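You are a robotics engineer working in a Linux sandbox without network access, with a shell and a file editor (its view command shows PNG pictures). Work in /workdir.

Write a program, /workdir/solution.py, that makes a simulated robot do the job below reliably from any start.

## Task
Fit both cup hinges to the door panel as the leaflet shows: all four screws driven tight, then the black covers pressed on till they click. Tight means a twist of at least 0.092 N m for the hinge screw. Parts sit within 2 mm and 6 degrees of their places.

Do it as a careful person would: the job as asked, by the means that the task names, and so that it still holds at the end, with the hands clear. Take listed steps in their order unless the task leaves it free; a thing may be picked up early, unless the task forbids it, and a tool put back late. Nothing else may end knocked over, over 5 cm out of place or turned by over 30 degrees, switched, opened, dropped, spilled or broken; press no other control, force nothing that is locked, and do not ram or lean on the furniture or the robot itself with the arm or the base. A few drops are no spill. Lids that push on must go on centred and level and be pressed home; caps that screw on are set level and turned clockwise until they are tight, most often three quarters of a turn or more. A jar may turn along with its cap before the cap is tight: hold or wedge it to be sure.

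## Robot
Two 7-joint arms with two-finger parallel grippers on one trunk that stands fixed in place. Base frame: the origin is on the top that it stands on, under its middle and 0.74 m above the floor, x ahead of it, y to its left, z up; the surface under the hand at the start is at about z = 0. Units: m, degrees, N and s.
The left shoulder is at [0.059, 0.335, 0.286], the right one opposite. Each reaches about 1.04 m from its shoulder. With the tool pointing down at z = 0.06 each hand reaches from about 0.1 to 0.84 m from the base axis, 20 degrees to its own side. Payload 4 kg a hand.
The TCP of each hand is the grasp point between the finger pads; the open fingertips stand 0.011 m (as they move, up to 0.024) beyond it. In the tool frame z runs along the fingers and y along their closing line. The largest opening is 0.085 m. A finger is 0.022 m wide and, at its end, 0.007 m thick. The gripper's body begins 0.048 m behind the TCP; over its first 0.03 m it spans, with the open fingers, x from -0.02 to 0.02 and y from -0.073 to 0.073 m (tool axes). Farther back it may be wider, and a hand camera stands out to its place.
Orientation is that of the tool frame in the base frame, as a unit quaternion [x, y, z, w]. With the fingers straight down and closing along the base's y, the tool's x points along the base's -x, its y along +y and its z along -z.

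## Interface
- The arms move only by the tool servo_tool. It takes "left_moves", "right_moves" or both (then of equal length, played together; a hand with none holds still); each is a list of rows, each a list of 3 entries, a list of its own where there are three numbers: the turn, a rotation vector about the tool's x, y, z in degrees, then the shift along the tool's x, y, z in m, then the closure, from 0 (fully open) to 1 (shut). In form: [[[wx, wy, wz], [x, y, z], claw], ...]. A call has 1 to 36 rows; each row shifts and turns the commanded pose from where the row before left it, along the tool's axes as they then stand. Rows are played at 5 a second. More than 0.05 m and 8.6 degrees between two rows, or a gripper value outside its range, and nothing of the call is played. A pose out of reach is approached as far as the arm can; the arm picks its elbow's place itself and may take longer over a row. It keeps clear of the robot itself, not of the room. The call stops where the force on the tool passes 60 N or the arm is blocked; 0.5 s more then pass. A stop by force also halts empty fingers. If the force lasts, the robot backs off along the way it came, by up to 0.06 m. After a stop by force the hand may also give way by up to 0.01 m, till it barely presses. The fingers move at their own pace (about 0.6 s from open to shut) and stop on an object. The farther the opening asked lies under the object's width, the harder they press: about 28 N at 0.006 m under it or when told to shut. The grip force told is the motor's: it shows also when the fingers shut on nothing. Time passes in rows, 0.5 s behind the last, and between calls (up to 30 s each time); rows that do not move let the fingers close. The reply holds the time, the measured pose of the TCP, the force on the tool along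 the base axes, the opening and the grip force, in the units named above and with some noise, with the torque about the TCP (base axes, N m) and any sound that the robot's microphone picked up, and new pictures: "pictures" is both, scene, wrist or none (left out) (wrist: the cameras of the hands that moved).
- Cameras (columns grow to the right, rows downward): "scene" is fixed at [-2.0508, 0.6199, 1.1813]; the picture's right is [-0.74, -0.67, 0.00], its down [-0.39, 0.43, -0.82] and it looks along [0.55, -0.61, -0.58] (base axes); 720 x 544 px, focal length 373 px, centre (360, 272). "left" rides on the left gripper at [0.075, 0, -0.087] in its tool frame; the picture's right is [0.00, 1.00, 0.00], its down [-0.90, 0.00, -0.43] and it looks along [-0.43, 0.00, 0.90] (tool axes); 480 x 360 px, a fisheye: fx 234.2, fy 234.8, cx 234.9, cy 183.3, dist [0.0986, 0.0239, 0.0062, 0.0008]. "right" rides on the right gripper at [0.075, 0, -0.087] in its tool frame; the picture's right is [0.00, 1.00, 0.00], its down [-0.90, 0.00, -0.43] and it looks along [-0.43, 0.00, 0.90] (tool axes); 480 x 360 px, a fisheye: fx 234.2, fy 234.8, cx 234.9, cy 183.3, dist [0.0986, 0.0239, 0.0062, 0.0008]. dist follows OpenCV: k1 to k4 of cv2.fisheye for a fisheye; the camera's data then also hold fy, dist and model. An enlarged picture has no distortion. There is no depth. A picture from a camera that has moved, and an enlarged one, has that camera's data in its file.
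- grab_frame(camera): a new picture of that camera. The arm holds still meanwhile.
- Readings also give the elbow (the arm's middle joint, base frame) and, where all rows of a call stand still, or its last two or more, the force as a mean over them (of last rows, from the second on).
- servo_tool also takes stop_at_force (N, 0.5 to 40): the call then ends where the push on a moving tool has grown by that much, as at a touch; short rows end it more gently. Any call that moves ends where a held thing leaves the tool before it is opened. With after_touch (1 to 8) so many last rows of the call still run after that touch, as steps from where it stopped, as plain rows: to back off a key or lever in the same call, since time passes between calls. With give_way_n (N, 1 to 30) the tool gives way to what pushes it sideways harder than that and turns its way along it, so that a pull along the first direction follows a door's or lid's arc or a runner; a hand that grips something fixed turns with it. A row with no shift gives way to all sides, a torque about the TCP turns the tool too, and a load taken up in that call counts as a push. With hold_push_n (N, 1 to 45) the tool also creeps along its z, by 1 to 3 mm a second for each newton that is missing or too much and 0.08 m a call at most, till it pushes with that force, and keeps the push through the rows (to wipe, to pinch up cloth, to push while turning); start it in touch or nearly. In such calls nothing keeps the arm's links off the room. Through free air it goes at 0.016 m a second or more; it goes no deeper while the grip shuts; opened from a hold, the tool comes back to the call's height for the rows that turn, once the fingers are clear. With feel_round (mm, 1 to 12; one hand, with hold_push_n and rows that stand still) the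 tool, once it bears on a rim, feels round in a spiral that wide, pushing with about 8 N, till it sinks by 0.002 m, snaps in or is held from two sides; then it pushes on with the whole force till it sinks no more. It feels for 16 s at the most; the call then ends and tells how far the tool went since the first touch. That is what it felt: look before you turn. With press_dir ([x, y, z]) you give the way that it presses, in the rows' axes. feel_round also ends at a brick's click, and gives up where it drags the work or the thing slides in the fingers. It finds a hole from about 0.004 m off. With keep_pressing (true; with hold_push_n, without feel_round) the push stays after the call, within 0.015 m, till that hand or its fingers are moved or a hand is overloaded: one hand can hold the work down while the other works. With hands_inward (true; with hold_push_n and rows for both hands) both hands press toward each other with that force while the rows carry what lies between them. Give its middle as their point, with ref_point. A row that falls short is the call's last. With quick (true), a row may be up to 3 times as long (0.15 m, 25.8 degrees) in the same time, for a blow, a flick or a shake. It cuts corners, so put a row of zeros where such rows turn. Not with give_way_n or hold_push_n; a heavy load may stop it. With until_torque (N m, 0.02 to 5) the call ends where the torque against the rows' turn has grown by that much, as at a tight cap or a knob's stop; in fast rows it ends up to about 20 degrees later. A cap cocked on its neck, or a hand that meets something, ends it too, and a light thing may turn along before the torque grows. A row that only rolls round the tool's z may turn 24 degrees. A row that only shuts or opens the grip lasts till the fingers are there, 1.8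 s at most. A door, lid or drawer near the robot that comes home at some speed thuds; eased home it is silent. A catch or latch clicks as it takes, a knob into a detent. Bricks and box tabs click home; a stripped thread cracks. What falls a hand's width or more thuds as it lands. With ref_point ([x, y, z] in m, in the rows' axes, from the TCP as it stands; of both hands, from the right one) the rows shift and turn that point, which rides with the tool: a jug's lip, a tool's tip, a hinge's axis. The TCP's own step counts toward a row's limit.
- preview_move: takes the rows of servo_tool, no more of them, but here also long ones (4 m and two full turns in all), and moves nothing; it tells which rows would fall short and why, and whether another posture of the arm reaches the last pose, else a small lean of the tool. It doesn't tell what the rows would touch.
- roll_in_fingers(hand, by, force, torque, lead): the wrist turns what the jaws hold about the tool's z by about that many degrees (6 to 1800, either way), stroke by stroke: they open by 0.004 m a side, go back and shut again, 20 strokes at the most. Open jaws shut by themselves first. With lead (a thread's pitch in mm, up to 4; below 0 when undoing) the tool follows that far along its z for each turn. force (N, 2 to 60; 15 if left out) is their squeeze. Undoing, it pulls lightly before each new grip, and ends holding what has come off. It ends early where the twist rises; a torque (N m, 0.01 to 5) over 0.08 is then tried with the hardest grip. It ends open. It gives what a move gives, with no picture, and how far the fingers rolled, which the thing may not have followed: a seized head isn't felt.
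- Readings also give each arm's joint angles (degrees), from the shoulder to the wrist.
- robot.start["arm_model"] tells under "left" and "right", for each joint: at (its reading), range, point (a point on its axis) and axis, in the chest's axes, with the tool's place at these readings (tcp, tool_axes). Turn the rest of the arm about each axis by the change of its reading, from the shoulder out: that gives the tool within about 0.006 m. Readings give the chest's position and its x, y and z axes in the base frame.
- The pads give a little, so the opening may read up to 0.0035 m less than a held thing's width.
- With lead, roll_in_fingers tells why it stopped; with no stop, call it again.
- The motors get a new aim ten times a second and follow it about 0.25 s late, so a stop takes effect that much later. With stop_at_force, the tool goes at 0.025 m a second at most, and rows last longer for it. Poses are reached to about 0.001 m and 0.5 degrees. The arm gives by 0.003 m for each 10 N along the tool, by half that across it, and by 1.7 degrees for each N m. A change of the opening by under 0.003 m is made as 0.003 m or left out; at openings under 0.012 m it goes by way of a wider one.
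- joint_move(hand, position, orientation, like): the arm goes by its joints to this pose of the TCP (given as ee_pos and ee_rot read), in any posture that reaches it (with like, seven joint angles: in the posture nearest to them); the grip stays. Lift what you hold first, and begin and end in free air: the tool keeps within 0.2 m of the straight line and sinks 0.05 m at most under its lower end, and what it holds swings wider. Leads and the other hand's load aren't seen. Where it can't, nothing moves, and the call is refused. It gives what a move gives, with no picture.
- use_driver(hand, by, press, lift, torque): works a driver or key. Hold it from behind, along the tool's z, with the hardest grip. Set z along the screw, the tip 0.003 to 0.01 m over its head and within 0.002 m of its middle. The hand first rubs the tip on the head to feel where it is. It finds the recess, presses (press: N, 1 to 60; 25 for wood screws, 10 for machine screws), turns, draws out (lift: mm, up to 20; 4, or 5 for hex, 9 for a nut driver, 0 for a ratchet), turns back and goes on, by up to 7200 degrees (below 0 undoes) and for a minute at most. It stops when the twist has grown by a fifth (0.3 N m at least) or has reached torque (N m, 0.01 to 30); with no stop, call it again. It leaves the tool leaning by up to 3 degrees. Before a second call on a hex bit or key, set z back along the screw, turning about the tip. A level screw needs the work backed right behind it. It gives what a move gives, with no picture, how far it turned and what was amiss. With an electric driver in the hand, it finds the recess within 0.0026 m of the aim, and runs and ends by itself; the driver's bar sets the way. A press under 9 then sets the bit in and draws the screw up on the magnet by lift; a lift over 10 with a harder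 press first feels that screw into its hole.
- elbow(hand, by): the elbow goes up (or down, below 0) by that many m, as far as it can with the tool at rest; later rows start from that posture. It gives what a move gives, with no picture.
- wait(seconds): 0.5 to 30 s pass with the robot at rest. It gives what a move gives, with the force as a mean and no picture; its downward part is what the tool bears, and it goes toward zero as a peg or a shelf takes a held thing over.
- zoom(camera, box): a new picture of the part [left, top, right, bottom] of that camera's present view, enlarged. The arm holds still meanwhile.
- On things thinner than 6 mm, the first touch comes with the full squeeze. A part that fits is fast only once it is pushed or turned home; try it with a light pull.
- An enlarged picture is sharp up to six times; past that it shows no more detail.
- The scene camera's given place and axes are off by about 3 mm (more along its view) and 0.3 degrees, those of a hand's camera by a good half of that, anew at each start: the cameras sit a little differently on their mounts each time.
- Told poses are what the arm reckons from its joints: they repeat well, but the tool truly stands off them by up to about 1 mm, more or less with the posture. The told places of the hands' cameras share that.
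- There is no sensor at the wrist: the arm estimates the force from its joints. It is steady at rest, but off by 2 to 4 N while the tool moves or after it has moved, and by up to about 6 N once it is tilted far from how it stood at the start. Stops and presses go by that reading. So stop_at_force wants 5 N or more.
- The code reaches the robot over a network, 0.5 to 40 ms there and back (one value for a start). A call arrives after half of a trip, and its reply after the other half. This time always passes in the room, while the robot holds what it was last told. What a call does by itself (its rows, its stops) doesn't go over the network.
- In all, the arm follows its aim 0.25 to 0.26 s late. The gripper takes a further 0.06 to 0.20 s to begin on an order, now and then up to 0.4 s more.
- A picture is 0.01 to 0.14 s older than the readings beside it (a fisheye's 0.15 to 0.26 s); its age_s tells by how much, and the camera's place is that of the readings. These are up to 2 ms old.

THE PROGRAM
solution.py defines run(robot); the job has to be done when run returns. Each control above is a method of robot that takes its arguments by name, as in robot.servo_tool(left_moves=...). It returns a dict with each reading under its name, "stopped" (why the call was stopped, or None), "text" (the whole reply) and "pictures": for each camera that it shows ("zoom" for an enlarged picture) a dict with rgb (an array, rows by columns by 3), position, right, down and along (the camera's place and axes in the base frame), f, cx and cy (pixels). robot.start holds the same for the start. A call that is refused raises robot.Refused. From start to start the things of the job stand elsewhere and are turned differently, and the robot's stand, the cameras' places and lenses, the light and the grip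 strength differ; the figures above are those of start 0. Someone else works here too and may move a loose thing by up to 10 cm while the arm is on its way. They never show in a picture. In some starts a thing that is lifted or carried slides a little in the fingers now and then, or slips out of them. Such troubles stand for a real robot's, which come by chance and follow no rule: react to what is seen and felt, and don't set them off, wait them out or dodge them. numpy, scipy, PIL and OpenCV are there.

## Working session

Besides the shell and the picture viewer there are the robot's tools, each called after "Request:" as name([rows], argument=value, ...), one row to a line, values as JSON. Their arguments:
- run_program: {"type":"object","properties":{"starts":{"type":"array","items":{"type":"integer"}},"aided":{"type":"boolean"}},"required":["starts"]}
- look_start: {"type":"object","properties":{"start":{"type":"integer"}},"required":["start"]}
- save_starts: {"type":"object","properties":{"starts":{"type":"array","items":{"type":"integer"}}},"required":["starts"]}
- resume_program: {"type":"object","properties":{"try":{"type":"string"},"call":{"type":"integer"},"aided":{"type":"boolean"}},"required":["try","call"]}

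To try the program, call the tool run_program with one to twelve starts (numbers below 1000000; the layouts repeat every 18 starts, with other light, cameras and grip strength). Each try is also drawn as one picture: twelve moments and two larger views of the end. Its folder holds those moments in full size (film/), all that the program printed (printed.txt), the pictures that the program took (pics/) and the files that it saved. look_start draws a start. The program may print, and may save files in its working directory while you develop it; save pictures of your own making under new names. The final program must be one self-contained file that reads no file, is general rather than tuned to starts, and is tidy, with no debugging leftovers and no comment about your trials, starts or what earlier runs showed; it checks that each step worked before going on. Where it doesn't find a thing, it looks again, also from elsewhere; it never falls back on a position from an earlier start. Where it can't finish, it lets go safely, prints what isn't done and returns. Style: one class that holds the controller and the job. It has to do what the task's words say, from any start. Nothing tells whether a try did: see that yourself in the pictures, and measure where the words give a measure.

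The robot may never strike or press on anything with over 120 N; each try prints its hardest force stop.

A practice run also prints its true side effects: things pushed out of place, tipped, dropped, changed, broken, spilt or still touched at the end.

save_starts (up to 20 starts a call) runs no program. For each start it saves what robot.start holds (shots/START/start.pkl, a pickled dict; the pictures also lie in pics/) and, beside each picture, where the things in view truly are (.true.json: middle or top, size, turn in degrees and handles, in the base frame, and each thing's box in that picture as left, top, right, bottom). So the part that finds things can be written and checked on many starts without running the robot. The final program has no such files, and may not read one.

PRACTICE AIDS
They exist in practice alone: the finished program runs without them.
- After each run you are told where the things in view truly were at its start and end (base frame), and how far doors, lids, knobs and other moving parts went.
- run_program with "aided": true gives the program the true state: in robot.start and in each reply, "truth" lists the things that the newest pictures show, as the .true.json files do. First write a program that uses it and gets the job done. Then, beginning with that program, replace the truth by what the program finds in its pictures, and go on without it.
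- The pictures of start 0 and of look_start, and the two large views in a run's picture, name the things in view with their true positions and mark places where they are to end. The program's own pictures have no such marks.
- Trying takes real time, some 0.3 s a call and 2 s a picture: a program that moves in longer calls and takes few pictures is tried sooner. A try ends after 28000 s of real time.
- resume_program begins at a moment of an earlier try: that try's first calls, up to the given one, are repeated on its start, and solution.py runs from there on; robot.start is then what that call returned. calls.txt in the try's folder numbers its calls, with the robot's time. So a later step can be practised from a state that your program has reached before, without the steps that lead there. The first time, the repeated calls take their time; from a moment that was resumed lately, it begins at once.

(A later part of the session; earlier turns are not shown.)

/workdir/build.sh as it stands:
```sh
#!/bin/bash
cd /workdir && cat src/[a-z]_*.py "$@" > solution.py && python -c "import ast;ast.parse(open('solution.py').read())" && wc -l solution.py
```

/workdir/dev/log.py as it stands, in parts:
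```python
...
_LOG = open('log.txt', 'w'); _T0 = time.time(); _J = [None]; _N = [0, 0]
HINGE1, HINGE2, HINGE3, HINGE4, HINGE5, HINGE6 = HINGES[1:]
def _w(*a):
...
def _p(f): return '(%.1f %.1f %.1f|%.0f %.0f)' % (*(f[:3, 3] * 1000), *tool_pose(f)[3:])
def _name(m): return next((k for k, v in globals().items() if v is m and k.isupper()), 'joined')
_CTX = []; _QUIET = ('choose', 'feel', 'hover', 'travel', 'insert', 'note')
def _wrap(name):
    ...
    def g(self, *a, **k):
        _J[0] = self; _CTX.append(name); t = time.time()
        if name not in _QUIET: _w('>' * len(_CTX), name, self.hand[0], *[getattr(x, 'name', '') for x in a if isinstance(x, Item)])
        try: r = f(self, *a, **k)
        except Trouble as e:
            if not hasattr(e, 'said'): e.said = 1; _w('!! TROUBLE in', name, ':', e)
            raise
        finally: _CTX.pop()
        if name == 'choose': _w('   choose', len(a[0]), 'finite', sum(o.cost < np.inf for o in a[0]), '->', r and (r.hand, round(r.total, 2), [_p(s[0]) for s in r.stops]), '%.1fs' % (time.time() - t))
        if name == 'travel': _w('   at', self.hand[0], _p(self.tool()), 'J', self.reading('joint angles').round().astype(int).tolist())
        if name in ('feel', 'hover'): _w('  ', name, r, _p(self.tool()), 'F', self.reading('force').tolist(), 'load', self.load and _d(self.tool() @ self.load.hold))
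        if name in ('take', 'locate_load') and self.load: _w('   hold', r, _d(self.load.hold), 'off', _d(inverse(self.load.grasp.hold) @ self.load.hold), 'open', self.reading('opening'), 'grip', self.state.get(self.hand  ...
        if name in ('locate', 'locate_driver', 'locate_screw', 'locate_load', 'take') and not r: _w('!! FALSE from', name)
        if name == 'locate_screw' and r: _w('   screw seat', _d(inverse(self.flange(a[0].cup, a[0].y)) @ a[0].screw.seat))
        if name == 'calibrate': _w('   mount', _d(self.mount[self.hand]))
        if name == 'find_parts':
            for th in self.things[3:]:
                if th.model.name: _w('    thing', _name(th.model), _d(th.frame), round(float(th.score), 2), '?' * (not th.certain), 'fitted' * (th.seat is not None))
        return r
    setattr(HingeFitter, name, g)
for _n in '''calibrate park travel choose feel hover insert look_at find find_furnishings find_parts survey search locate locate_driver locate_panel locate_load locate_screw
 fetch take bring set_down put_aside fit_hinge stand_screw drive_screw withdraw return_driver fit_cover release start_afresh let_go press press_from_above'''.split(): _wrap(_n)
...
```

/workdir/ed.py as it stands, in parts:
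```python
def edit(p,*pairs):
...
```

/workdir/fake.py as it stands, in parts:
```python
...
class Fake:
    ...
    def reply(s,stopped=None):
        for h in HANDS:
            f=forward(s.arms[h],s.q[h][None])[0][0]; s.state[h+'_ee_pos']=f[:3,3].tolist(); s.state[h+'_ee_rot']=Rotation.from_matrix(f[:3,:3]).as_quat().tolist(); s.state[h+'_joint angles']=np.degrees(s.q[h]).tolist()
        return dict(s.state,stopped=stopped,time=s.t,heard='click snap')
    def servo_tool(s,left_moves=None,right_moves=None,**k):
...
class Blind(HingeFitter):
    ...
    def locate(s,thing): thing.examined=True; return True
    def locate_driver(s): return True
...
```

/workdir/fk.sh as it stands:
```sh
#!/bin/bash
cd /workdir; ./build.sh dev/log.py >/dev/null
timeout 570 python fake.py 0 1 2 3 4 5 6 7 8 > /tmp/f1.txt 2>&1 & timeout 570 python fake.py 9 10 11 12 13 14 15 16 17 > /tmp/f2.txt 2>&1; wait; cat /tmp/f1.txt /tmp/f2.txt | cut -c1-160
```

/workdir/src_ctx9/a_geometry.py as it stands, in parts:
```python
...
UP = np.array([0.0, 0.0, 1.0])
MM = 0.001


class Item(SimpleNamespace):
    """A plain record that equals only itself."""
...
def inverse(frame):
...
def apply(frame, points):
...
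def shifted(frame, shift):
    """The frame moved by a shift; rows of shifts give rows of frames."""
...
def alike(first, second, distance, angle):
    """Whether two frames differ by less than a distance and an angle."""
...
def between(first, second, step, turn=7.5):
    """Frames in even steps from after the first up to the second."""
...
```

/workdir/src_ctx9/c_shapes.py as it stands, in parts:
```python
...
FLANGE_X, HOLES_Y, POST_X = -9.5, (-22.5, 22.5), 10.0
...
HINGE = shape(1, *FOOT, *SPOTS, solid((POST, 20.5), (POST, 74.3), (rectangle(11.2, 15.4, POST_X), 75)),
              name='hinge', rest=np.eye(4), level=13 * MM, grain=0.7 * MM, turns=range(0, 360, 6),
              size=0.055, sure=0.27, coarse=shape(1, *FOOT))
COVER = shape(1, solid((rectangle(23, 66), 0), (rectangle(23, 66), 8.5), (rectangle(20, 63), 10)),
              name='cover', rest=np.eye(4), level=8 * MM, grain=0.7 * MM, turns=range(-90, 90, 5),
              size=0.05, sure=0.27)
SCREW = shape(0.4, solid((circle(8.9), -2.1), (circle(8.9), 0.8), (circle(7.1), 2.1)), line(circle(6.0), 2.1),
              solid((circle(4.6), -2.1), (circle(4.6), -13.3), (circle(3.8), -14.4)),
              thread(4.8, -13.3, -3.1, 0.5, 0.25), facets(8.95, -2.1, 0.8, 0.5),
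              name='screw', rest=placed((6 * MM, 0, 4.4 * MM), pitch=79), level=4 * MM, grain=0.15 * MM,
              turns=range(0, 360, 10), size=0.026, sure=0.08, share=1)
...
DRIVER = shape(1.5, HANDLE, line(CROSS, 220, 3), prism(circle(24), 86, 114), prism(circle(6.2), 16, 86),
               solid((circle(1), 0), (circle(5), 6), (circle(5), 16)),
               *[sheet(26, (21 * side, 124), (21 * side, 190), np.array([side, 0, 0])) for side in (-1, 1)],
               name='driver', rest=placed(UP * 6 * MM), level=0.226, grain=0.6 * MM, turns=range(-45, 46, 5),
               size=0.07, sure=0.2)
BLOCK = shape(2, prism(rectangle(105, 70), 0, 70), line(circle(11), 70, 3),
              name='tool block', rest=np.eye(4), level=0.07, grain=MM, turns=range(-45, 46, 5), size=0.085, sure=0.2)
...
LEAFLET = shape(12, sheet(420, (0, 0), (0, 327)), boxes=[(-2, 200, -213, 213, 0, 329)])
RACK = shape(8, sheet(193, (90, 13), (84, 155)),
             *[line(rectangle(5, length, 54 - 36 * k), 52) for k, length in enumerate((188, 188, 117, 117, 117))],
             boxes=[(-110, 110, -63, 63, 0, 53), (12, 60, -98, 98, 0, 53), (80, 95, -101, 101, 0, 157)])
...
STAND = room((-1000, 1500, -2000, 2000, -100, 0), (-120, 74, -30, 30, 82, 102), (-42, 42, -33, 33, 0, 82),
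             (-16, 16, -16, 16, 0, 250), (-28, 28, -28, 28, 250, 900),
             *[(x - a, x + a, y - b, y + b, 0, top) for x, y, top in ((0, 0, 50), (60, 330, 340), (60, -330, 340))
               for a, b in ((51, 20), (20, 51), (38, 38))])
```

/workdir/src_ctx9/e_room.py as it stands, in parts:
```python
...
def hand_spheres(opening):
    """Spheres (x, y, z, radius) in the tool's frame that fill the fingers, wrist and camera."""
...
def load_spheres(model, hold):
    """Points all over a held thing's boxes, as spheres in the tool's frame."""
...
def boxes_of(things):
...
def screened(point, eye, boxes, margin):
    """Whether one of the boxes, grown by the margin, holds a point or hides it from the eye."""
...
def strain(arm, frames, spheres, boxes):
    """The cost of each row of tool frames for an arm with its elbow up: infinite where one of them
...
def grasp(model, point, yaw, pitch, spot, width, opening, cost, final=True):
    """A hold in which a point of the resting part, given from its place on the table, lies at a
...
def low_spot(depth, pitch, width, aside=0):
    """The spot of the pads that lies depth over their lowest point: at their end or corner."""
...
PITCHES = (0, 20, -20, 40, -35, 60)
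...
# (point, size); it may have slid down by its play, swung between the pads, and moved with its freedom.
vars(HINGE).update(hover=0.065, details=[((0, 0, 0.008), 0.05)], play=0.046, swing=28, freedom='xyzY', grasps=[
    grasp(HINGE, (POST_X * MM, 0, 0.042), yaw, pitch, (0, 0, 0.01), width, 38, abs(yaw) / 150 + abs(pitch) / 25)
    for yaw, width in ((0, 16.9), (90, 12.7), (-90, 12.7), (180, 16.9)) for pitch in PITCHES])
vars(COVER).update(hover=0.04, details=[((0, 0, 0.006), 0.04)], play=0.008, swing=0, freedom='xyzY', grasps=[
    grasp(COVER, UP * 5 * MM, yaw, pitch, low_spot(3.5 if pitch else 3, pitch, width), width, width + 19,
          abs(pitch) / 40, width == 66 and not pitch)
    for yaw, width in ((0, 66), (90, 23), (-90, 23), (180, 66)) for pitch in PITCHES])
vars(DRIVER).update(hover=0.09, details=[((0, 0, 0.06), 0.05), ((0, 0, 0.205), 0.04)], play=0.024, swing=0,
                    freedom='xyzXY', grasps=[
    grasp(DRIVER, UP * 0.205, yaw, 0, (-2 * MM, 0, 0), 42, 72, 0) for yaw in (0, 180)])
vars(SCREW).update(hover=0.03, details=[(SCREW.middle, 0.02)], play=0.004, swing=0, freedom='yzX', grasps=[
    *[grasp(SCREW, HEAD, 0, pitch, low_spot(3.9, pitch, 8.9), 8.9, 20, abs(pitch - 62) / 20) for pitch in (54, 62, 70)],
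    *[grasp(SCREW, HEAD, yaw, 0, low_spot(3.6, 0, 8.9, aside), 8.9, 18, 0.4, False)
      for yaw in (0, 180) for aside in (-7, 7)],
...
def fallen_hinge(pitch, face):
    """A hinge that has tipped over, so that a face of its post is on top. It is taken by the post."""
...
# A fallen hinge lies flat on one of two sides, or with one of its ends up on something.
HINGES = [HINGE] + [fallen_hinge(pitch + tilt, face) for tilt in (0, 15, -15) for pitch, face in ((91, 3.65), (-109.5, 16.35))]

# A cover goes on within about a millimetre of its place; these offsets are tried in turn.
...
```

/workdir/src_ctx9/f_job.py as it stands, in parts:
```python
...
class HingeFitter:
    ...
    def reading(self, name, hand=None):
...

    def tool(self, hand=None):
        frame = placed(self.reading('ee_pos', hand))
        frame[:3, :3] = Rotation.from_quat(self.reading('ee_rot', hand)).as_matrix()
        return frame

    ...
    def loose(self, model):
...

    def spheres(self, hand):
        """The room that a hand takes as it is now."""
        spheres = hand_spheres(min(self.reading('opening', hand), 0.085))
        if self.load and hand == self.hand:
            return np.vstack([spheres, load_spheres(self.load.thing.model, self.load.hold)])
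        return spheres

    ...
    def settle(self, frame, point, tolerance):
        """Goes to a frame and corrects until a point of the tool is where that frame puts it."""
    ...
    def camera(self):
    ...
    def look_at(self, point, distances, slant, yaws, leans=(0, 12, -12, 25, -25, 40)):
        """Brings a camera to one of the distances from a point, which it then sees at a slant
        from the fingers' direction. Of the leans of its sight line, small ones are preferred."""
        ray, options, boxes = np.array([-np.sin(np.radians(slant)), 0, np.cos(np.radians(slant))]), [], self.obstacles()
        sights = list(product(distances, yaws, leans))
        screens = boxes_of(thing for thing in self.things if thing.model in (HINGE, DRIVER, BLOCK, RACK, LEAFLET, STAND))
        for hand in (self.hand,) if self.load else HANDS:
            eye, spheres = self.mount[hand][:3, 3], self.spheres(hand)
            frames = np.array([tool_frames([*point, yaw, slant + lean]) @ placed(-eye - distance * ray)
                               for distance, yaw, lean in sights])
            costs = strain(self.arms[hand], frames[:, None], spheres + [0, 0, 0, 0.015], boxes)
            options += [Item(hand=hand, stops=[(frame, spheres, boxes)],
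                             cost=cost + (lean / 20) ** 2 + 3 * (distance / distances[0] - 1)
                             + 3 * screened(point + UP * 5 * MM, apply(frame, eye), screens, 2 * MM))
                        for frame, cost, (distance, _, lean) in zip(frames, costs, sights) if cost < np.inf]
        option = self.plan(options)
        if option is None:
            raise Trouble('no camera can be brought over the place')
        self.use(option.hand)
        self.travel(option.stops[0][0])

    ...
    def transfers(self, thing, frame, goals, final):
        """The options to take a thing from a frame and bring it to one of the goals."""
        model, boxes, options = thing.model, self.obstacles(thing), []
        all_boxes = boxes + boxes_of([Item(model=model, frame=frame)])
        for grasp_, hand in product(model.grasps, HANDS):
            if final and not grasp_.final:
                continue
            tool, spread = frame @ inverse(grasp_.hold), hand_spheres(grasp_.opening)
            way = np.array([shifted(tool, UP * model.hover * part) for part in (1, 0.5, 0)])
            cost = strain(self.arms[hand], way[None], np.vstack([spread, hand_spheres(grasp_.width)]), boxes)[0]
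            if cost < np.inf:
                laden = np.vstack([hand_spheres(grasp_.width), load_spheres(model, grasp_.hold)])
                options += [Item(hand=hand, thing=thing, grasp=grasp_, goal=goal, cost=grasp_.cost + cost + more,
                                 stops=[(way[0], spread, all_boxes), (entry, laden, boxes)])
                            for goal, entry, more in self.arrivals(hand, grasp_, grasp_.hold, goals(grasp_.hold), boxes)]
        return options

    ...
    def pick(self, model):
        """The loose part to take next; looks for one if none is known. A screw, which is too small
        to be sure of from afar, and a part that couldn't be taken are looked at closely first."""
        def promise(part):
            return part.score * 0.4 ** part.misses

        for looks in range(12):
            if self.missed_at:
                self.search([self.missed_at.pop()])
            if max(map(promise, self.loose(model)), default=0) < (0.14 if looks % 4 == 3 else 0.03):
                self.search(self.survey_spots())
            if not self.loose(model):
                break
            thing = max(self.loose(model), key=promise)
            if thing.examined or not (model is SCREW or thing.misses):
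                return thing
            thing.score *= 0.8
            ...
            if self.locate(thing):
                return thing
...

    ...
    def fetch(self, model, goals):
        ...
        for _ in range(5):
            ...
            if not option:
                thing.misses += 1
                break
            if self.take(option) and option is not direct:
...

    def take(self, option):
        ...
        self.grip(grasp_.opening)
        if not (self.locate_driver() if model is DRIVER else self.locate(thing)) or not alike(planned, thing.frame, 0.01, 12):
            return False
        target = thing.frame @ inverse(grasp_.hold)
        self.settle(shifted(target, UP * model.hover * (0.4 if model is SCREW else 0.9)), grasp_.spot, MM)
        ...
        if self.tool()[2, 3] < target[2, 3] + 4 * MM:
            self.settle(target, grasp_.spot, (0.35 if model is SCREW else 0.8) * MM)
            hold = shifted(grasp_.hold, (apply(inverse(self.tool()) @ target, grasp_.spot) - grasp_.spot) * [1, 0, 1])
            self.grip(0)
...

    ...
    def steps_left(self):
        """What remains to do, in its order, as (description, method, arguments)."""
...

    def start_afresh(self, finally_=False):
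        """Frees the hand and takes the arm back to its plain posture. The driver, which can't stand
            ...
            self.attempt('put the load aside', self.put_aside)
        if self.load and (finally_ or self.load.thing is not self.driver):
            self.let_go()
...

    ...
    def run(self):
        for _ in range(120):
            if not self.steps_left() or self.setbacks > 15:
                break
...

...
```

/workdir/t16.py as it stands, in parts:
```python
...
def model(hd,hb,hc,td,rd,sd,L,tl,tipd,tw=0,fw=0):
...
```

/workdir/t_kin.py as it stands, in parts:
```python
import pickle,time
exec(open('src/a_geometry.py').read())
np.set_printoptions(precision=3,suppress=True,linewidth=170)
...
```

View /workdir/pics/m1.png

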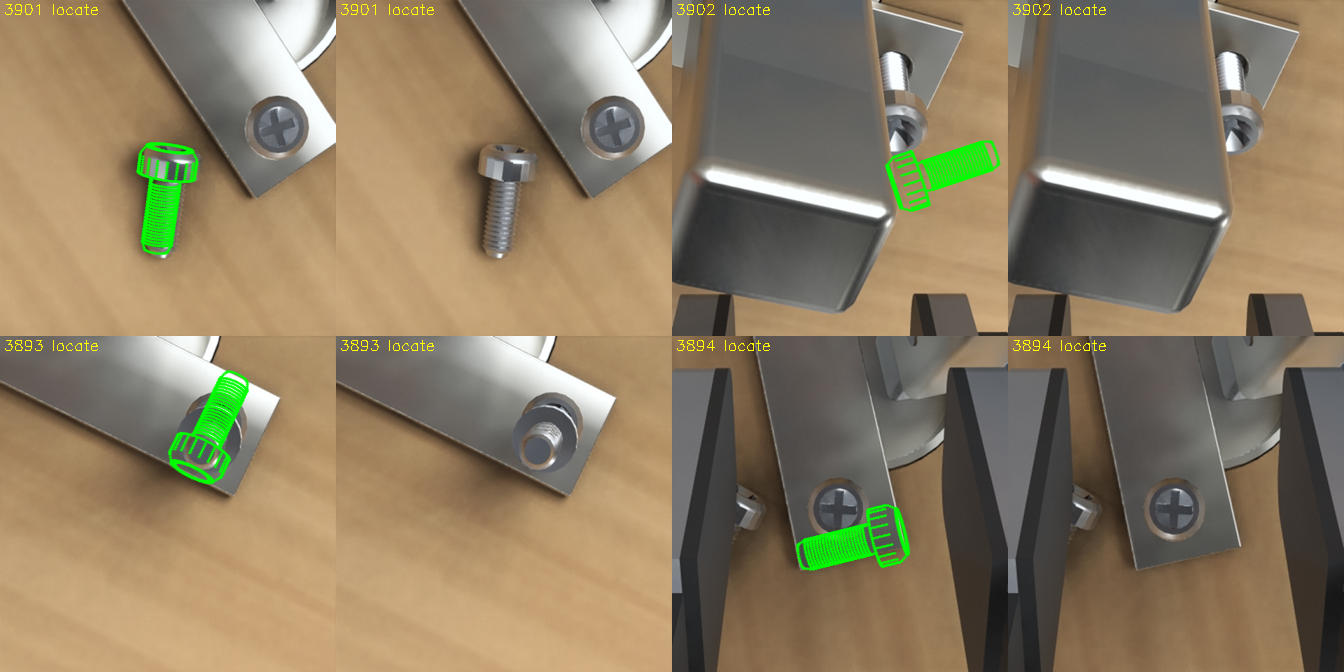

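```bash
cd /workdir
python - <<'EOF'
from ed import *
edit('src/a_geometry.py',("MM = 0.001\n","MM = 0.001\nTIME_LIMIT = 5000  # seconds, after which no further step is begun\n"))
edit(J,
("""    def spheres(self, hand):
""","""    def screens(self, *spared):
        \"\"\"The boxes of what is tall enough to hide a part from a camera.\"\"\"
        tall = (HINGE, DRIVER, BLOCK, RACK, LEAFLET, STAND)
        return boxes_of(thing for thing in self.things if thing.model in tall and thing not in spared)

    def spheres(self, hand):
"""),
("""    def tool(self, hand=None):
""","""    def late(self):
        return self.state['time'] > TIME_LIMIT

    def tool(self, hand=None):
"""),
("""        sights = list(product(distances, yaws, leans))
        screens = boxes_of(thing for thing in self.things if thing.model in (HINGE, DRIVER, BLOCK, RACK, LEAFLET, STAND))
""","""        sights, screens = list(product(distances, yaws, leans)), self.screens()
"""),
("""        all_boxes = boxes + boxes_of([Item(model=model, frame=frame)])
""","""        all_boxes, screens = boxes + boxes_of([Item(model=model, frame=frame)]), self.screens(thing, self.stand)
"""),
("""            tool, spread = frame @ inverse(grasp_.hold), hand_spheres(grasp_.opening)
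            way = np.array([shifted(tool, UP * model.hover * part) for part in (1, 0.5, 0)])
            cost = strain(self.arms[hand], way[None], np.vstack([spread, hand_spheres(grasp_.width)]), boxes)[0]
            if cost < np.inf:
                laden = np.vstack([hand_spheres(grasp_.width), load_spheres(model, grasp_.hold)])
                options += [Item(hand=hand, thing=thing, grasp=grasp_, goal=goal, cost=grasp_.cost + cost + more,
""","""            tool, spread, shut = frame @ inverse(grasp_.hold), hand_spheres(grasp_.opening), hand_spheres(grasp_.width)
            swept = np.vstack([spread, shut] + [shut * [1, 0, 1, 1]] * (thing.misses < 3))  # nothing else between the pads
            way = np.array([shifted(tool, UP * model.hover * part) for part in (1, 0.5, 0)])
            cost = grasp_.cost + strain(self.arms[hand], way[None], swept, boxes)[0]
            if cost < np.inf:
                blind = screened(apply(frame, model.middle), (way[0] @ self.mount[hand])[:3, 3], screens, 3 * MM)
                laden = np.vstack([shut, load_spheres(model, grasp_.hold)])
                options += [Item(hand=hand, thing=thing, grasp=grasp_, goal=goal, blind=blind, cost=cost + 4 * blind + more,
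"""),
("""            if not self.loose(model):
                break
""","""            if not self.loose(model) or self.late():
                break
"""),
("""        if not (self.locate_driver() if model is DRIVER else self.locate(thing)) or not alike(planned, thing.frame, 0.01, 12):
            return False
""","""        there = self.locate_driver() if model is DRIVER else option.blind and thing.examined or self.locate(thing)
        if not there or not alike(planned, thing.frame, 0.01, 12):
            return False
"""),
("""            self.settle(target, grasp_.spot, (0.35 if model is SCREW else 0.8) * MM)
""","""            lower = min(thing.misses, 2) * 0.7 * MM
            self.settle(shifted(target, -UP * lower), grasp_.spot, (0.35 if model is SCREW else 0.8) * MM)
"""),
("""        thing.misses += 1
        self.dead_ends""","""        thing.misses, thing.examined = thing.misses + 1, not option.blind
        self.dead_ends"""),
("def start_afresh(self, finally_=False):","def start_afresh(self, for_good=False):"),
("(finally_ or","(for_good or"),
("if not self.steps_left() or self.setbacks > 15:","if not self.steps_left() or self.setbacks > 15 or self.late():"),
)
between('src/e_room.py',"vars(HINGE).update(hover","vars(SCREW).update(hover","""vars(HINGE).update(hover=0.065, details=[((0, 0, 0.008), 0.05)], play=0.046, swing=28, freedom='xyzY', grasps=[
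    grasp(HINGE, (POST_X * MM, 0, 0.042), yaw + skew, pitch, (0, 0, 0.01), width, 38,
          abs(yaw) / 150 + abs(pitch) / 25 + abs(skew) / 8, not skew)
    for yaw, width in ((0, 16.9), (90, 12.7), (-90, 12.7), (180, 16.9)) for pitch in PITCHES for skew in (0, -22, 22)])
vars(COVER).update(hover=0.04, details=[((0, 0, 0.006), 0.04)], play=0.008, swing=0, freedom='xyzY', grasps=[
    grasp(COVER, UP * 5 * MM, yaw + skew, pitch, low_spot(3.5 if pitch else 3, pitch, width), width,
          width + 19 + abs(skew) / 4, abs(pitch) / 40 + abs(skew) / 10, width == 66 and not pitch)
    for yaw, width in ((0, 66), (90, 23), (-90, 23), (180, 66)) for pitch in PITCHES
    for skew in ((0,) if width == 66 else (0, -25, 25))])
vars(DRIVER).update(
    hover=0.09, details=[((0, 0, 0.06), 0.05), ((0, 0, 0.205), 0.04)], play=0.024, swing=0, freedom='xyzXY',
    grasps=[grasp(DRIVER, UP * 0.205, yaw, 0, (-2 * MM, 0, 0), 42, 72, 0) for yaw in (0, 180)])
""")
edit('src/e_room.py',("HINGES = [HINGE] + [fallen_hinge(pitch + tilt, face) for tilt in (0, 15, -15) for pitch, face in ((91, 3.65), (-109.5, 16.35))]",
"""HINGES = [HINGE] + [fallen_hinge(pitch + tilt, face) for tilt in (0, 15, -15)
                    for pitch, face in ((91, 3.65), (-109.5, 16.35))]"""))
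edit('dev/log.py',("HINGE1, HINGE2,","TIME_LIMIT = 2600\nHINGE1, HINGE2,"),
("        if name == 'calibrate':","        if name == 'grip' and a[0] == 0: _w('   shut to', self.reading('opening'), _p(self.tool()))\n        if name == 'calibrate':"),
("_QUIET = ('choose',","_QUIET = ('grip', 'choose',"),("'''calibrate park","'''grip calibrate park"))
edit('fake.py',("return dict(s.state,stopped=stopped,time=s.t,","s.state['time']=s.t\n        return dict(s.state,stopped=stopped,"))
EOF
cat fk.sh; ./build.sh; time ./fk.sh 2>&1 | cut -c1-150 | tail -70
```

```text
#!/bin/bash
cd /workdir; ./build.sh dev/log.py >/dev/null
timeout 570 python fake.py 0 1 2 3 4 5 6 7 8 > /tmp/f1.txt 2>&1 & timeout 570 python fake.py 9 10 11 12 13 14 15 16 17 > /tmp/f2.txt 2>&1; wait; cat /tmp/f1.txt /tmp/f2.txt | cut -c1-160
1745 solution.py
layout 0
Trying to set the right screw of the right hinge: no way to take the screw was found.
   hl hl sr* sl* sl* sr sr sr* sr sr* sr dl cl cr* cr sim 737 cpu 66
layout 1
   hr hl sr* sr sr* sl sr sl dl cl* cl cl* cl sim 658 cpu 58
layout 2
   hr hr sl sl sl* sl sr dl cl cr* cr sim 590 cpu 40
layout 3
   joint_move left [ 64. -15. 106.  92.  15.  84. -14.] [0.27 0.63 0.35]
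   hl hr sl* sr sr* sr* sl sr sr dl cr* cr cl* cl sim 763 cpu 66
layout 4
   joint_move right [ 64. -14. 109.  93.  13.  83. -12.] [ 0.26 -0.63  0.35]
   hl hl sl sr sr sr dl cl cl* cl sim 532 cpu 33
layout 5
  take screw [150. 499.] l pose [161. -35.] -> [-45. -35.] cost 6.6 RELAY 13s
  take screw [159. 455.] l pose [79. 40.] -> [120.  40.] cost 8.7 RELAY 31s
   hl hl sl* sl sl sl sl dl cl* cl cl* cl sim 660 cpu 51
layout 6
  take screw [342.  59.] l pose [-120.   62.] -> [ 34. -17.] cost 6.6  45s
   hr hr sl* sr sr* sr* sl sr dl cl cl sim 674 cpu 51
layout 7
   joint_move right [-118.  -36.  -62.   98.  -32.   99. -125.] [ 0.35 -0.35  0.36]
   joint_move left [ 63. -32.  83.  92.  32.  92. -35.] [0.27 0.63 0.35]
  take screw [ -17. -104.] l pose [177. -35.] -> [165. -35.] cost 7.1 RELAY 34s
  take cover [ 29. -98.] l pose [ 7. 60.] -> [-25.  60.] cost 10.5 RELAY 70s
   hl hl sl* sl sl* sl sr sr* sr* sr dl cl cr sim 733 cpu 74
layout 8
   joint_move left [ 67. -12. 113.  93.  11.  83. -11.] [0.27 0.62 0.35]
   joint_move right [ 63. -34.  80.  92.  34.  93. -38.] [ 0.27 -0.63  0.35]
   hl hl sl* sr* sl* sl sl sr sr dl cl* cl cl sim 662 cpu 55
layout 9
   joint_move right [ 71. -10. 118.  93.   9.  82.  -9.] [ 0.27 -0.62  0.35]
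   hl hl sl* sl* sl sl* sl sl sr dl cl cl sim 641 cpu 47
layout 10
Trying to set the left screw of the right hinge: no way to take the screw was found.
   hr hr cl* sr* sl* sl sr sl sl* sr dl cl cl sim 703 cpu 59
layout 11
   hl hl sl* sl* sl* sl sl sl sr dl cl cl sim 638 cpu 49
layout 12
   hr hr sr sr* sl* sl* sr sr sr* sr dl cl cl sim 666 cpu 57
layout 13
   hl hl sl* sr* sr* sr sr sr sr dl cr* cr cl* cl sim 660 cpu 59
layout 14
   joint_move left [ 63. -15. 105.  93.  15.  84. -14.] [0.26 0.63 0.35]
   hl hr sl sl sl sl* sr dl cl cl sim 592 cpu 34
layout 15
   hl hl sr* sl* sl sl* sr sr sr dl cr* cr cr* cr sim 688 cpu 54
layout 16
  take cover [ 70. 100.] r pose [-3. 40.] -> [-30.  40.] cost 6.4 RELAY 58s
   hl hl sl sr* sl* sl* sr sl sl dl cl cr sim 730 cpu 61
layout 17
   hr hr sr* sl sr* sl sr sr dl cl cl sim 635 cpu 46
real	8m53.521s
user	15m58.217s
sys	0m5.584s
```

```bash
cd /workdir && ./build.sh dev/log.py
```

```text
1827 solution.py
```

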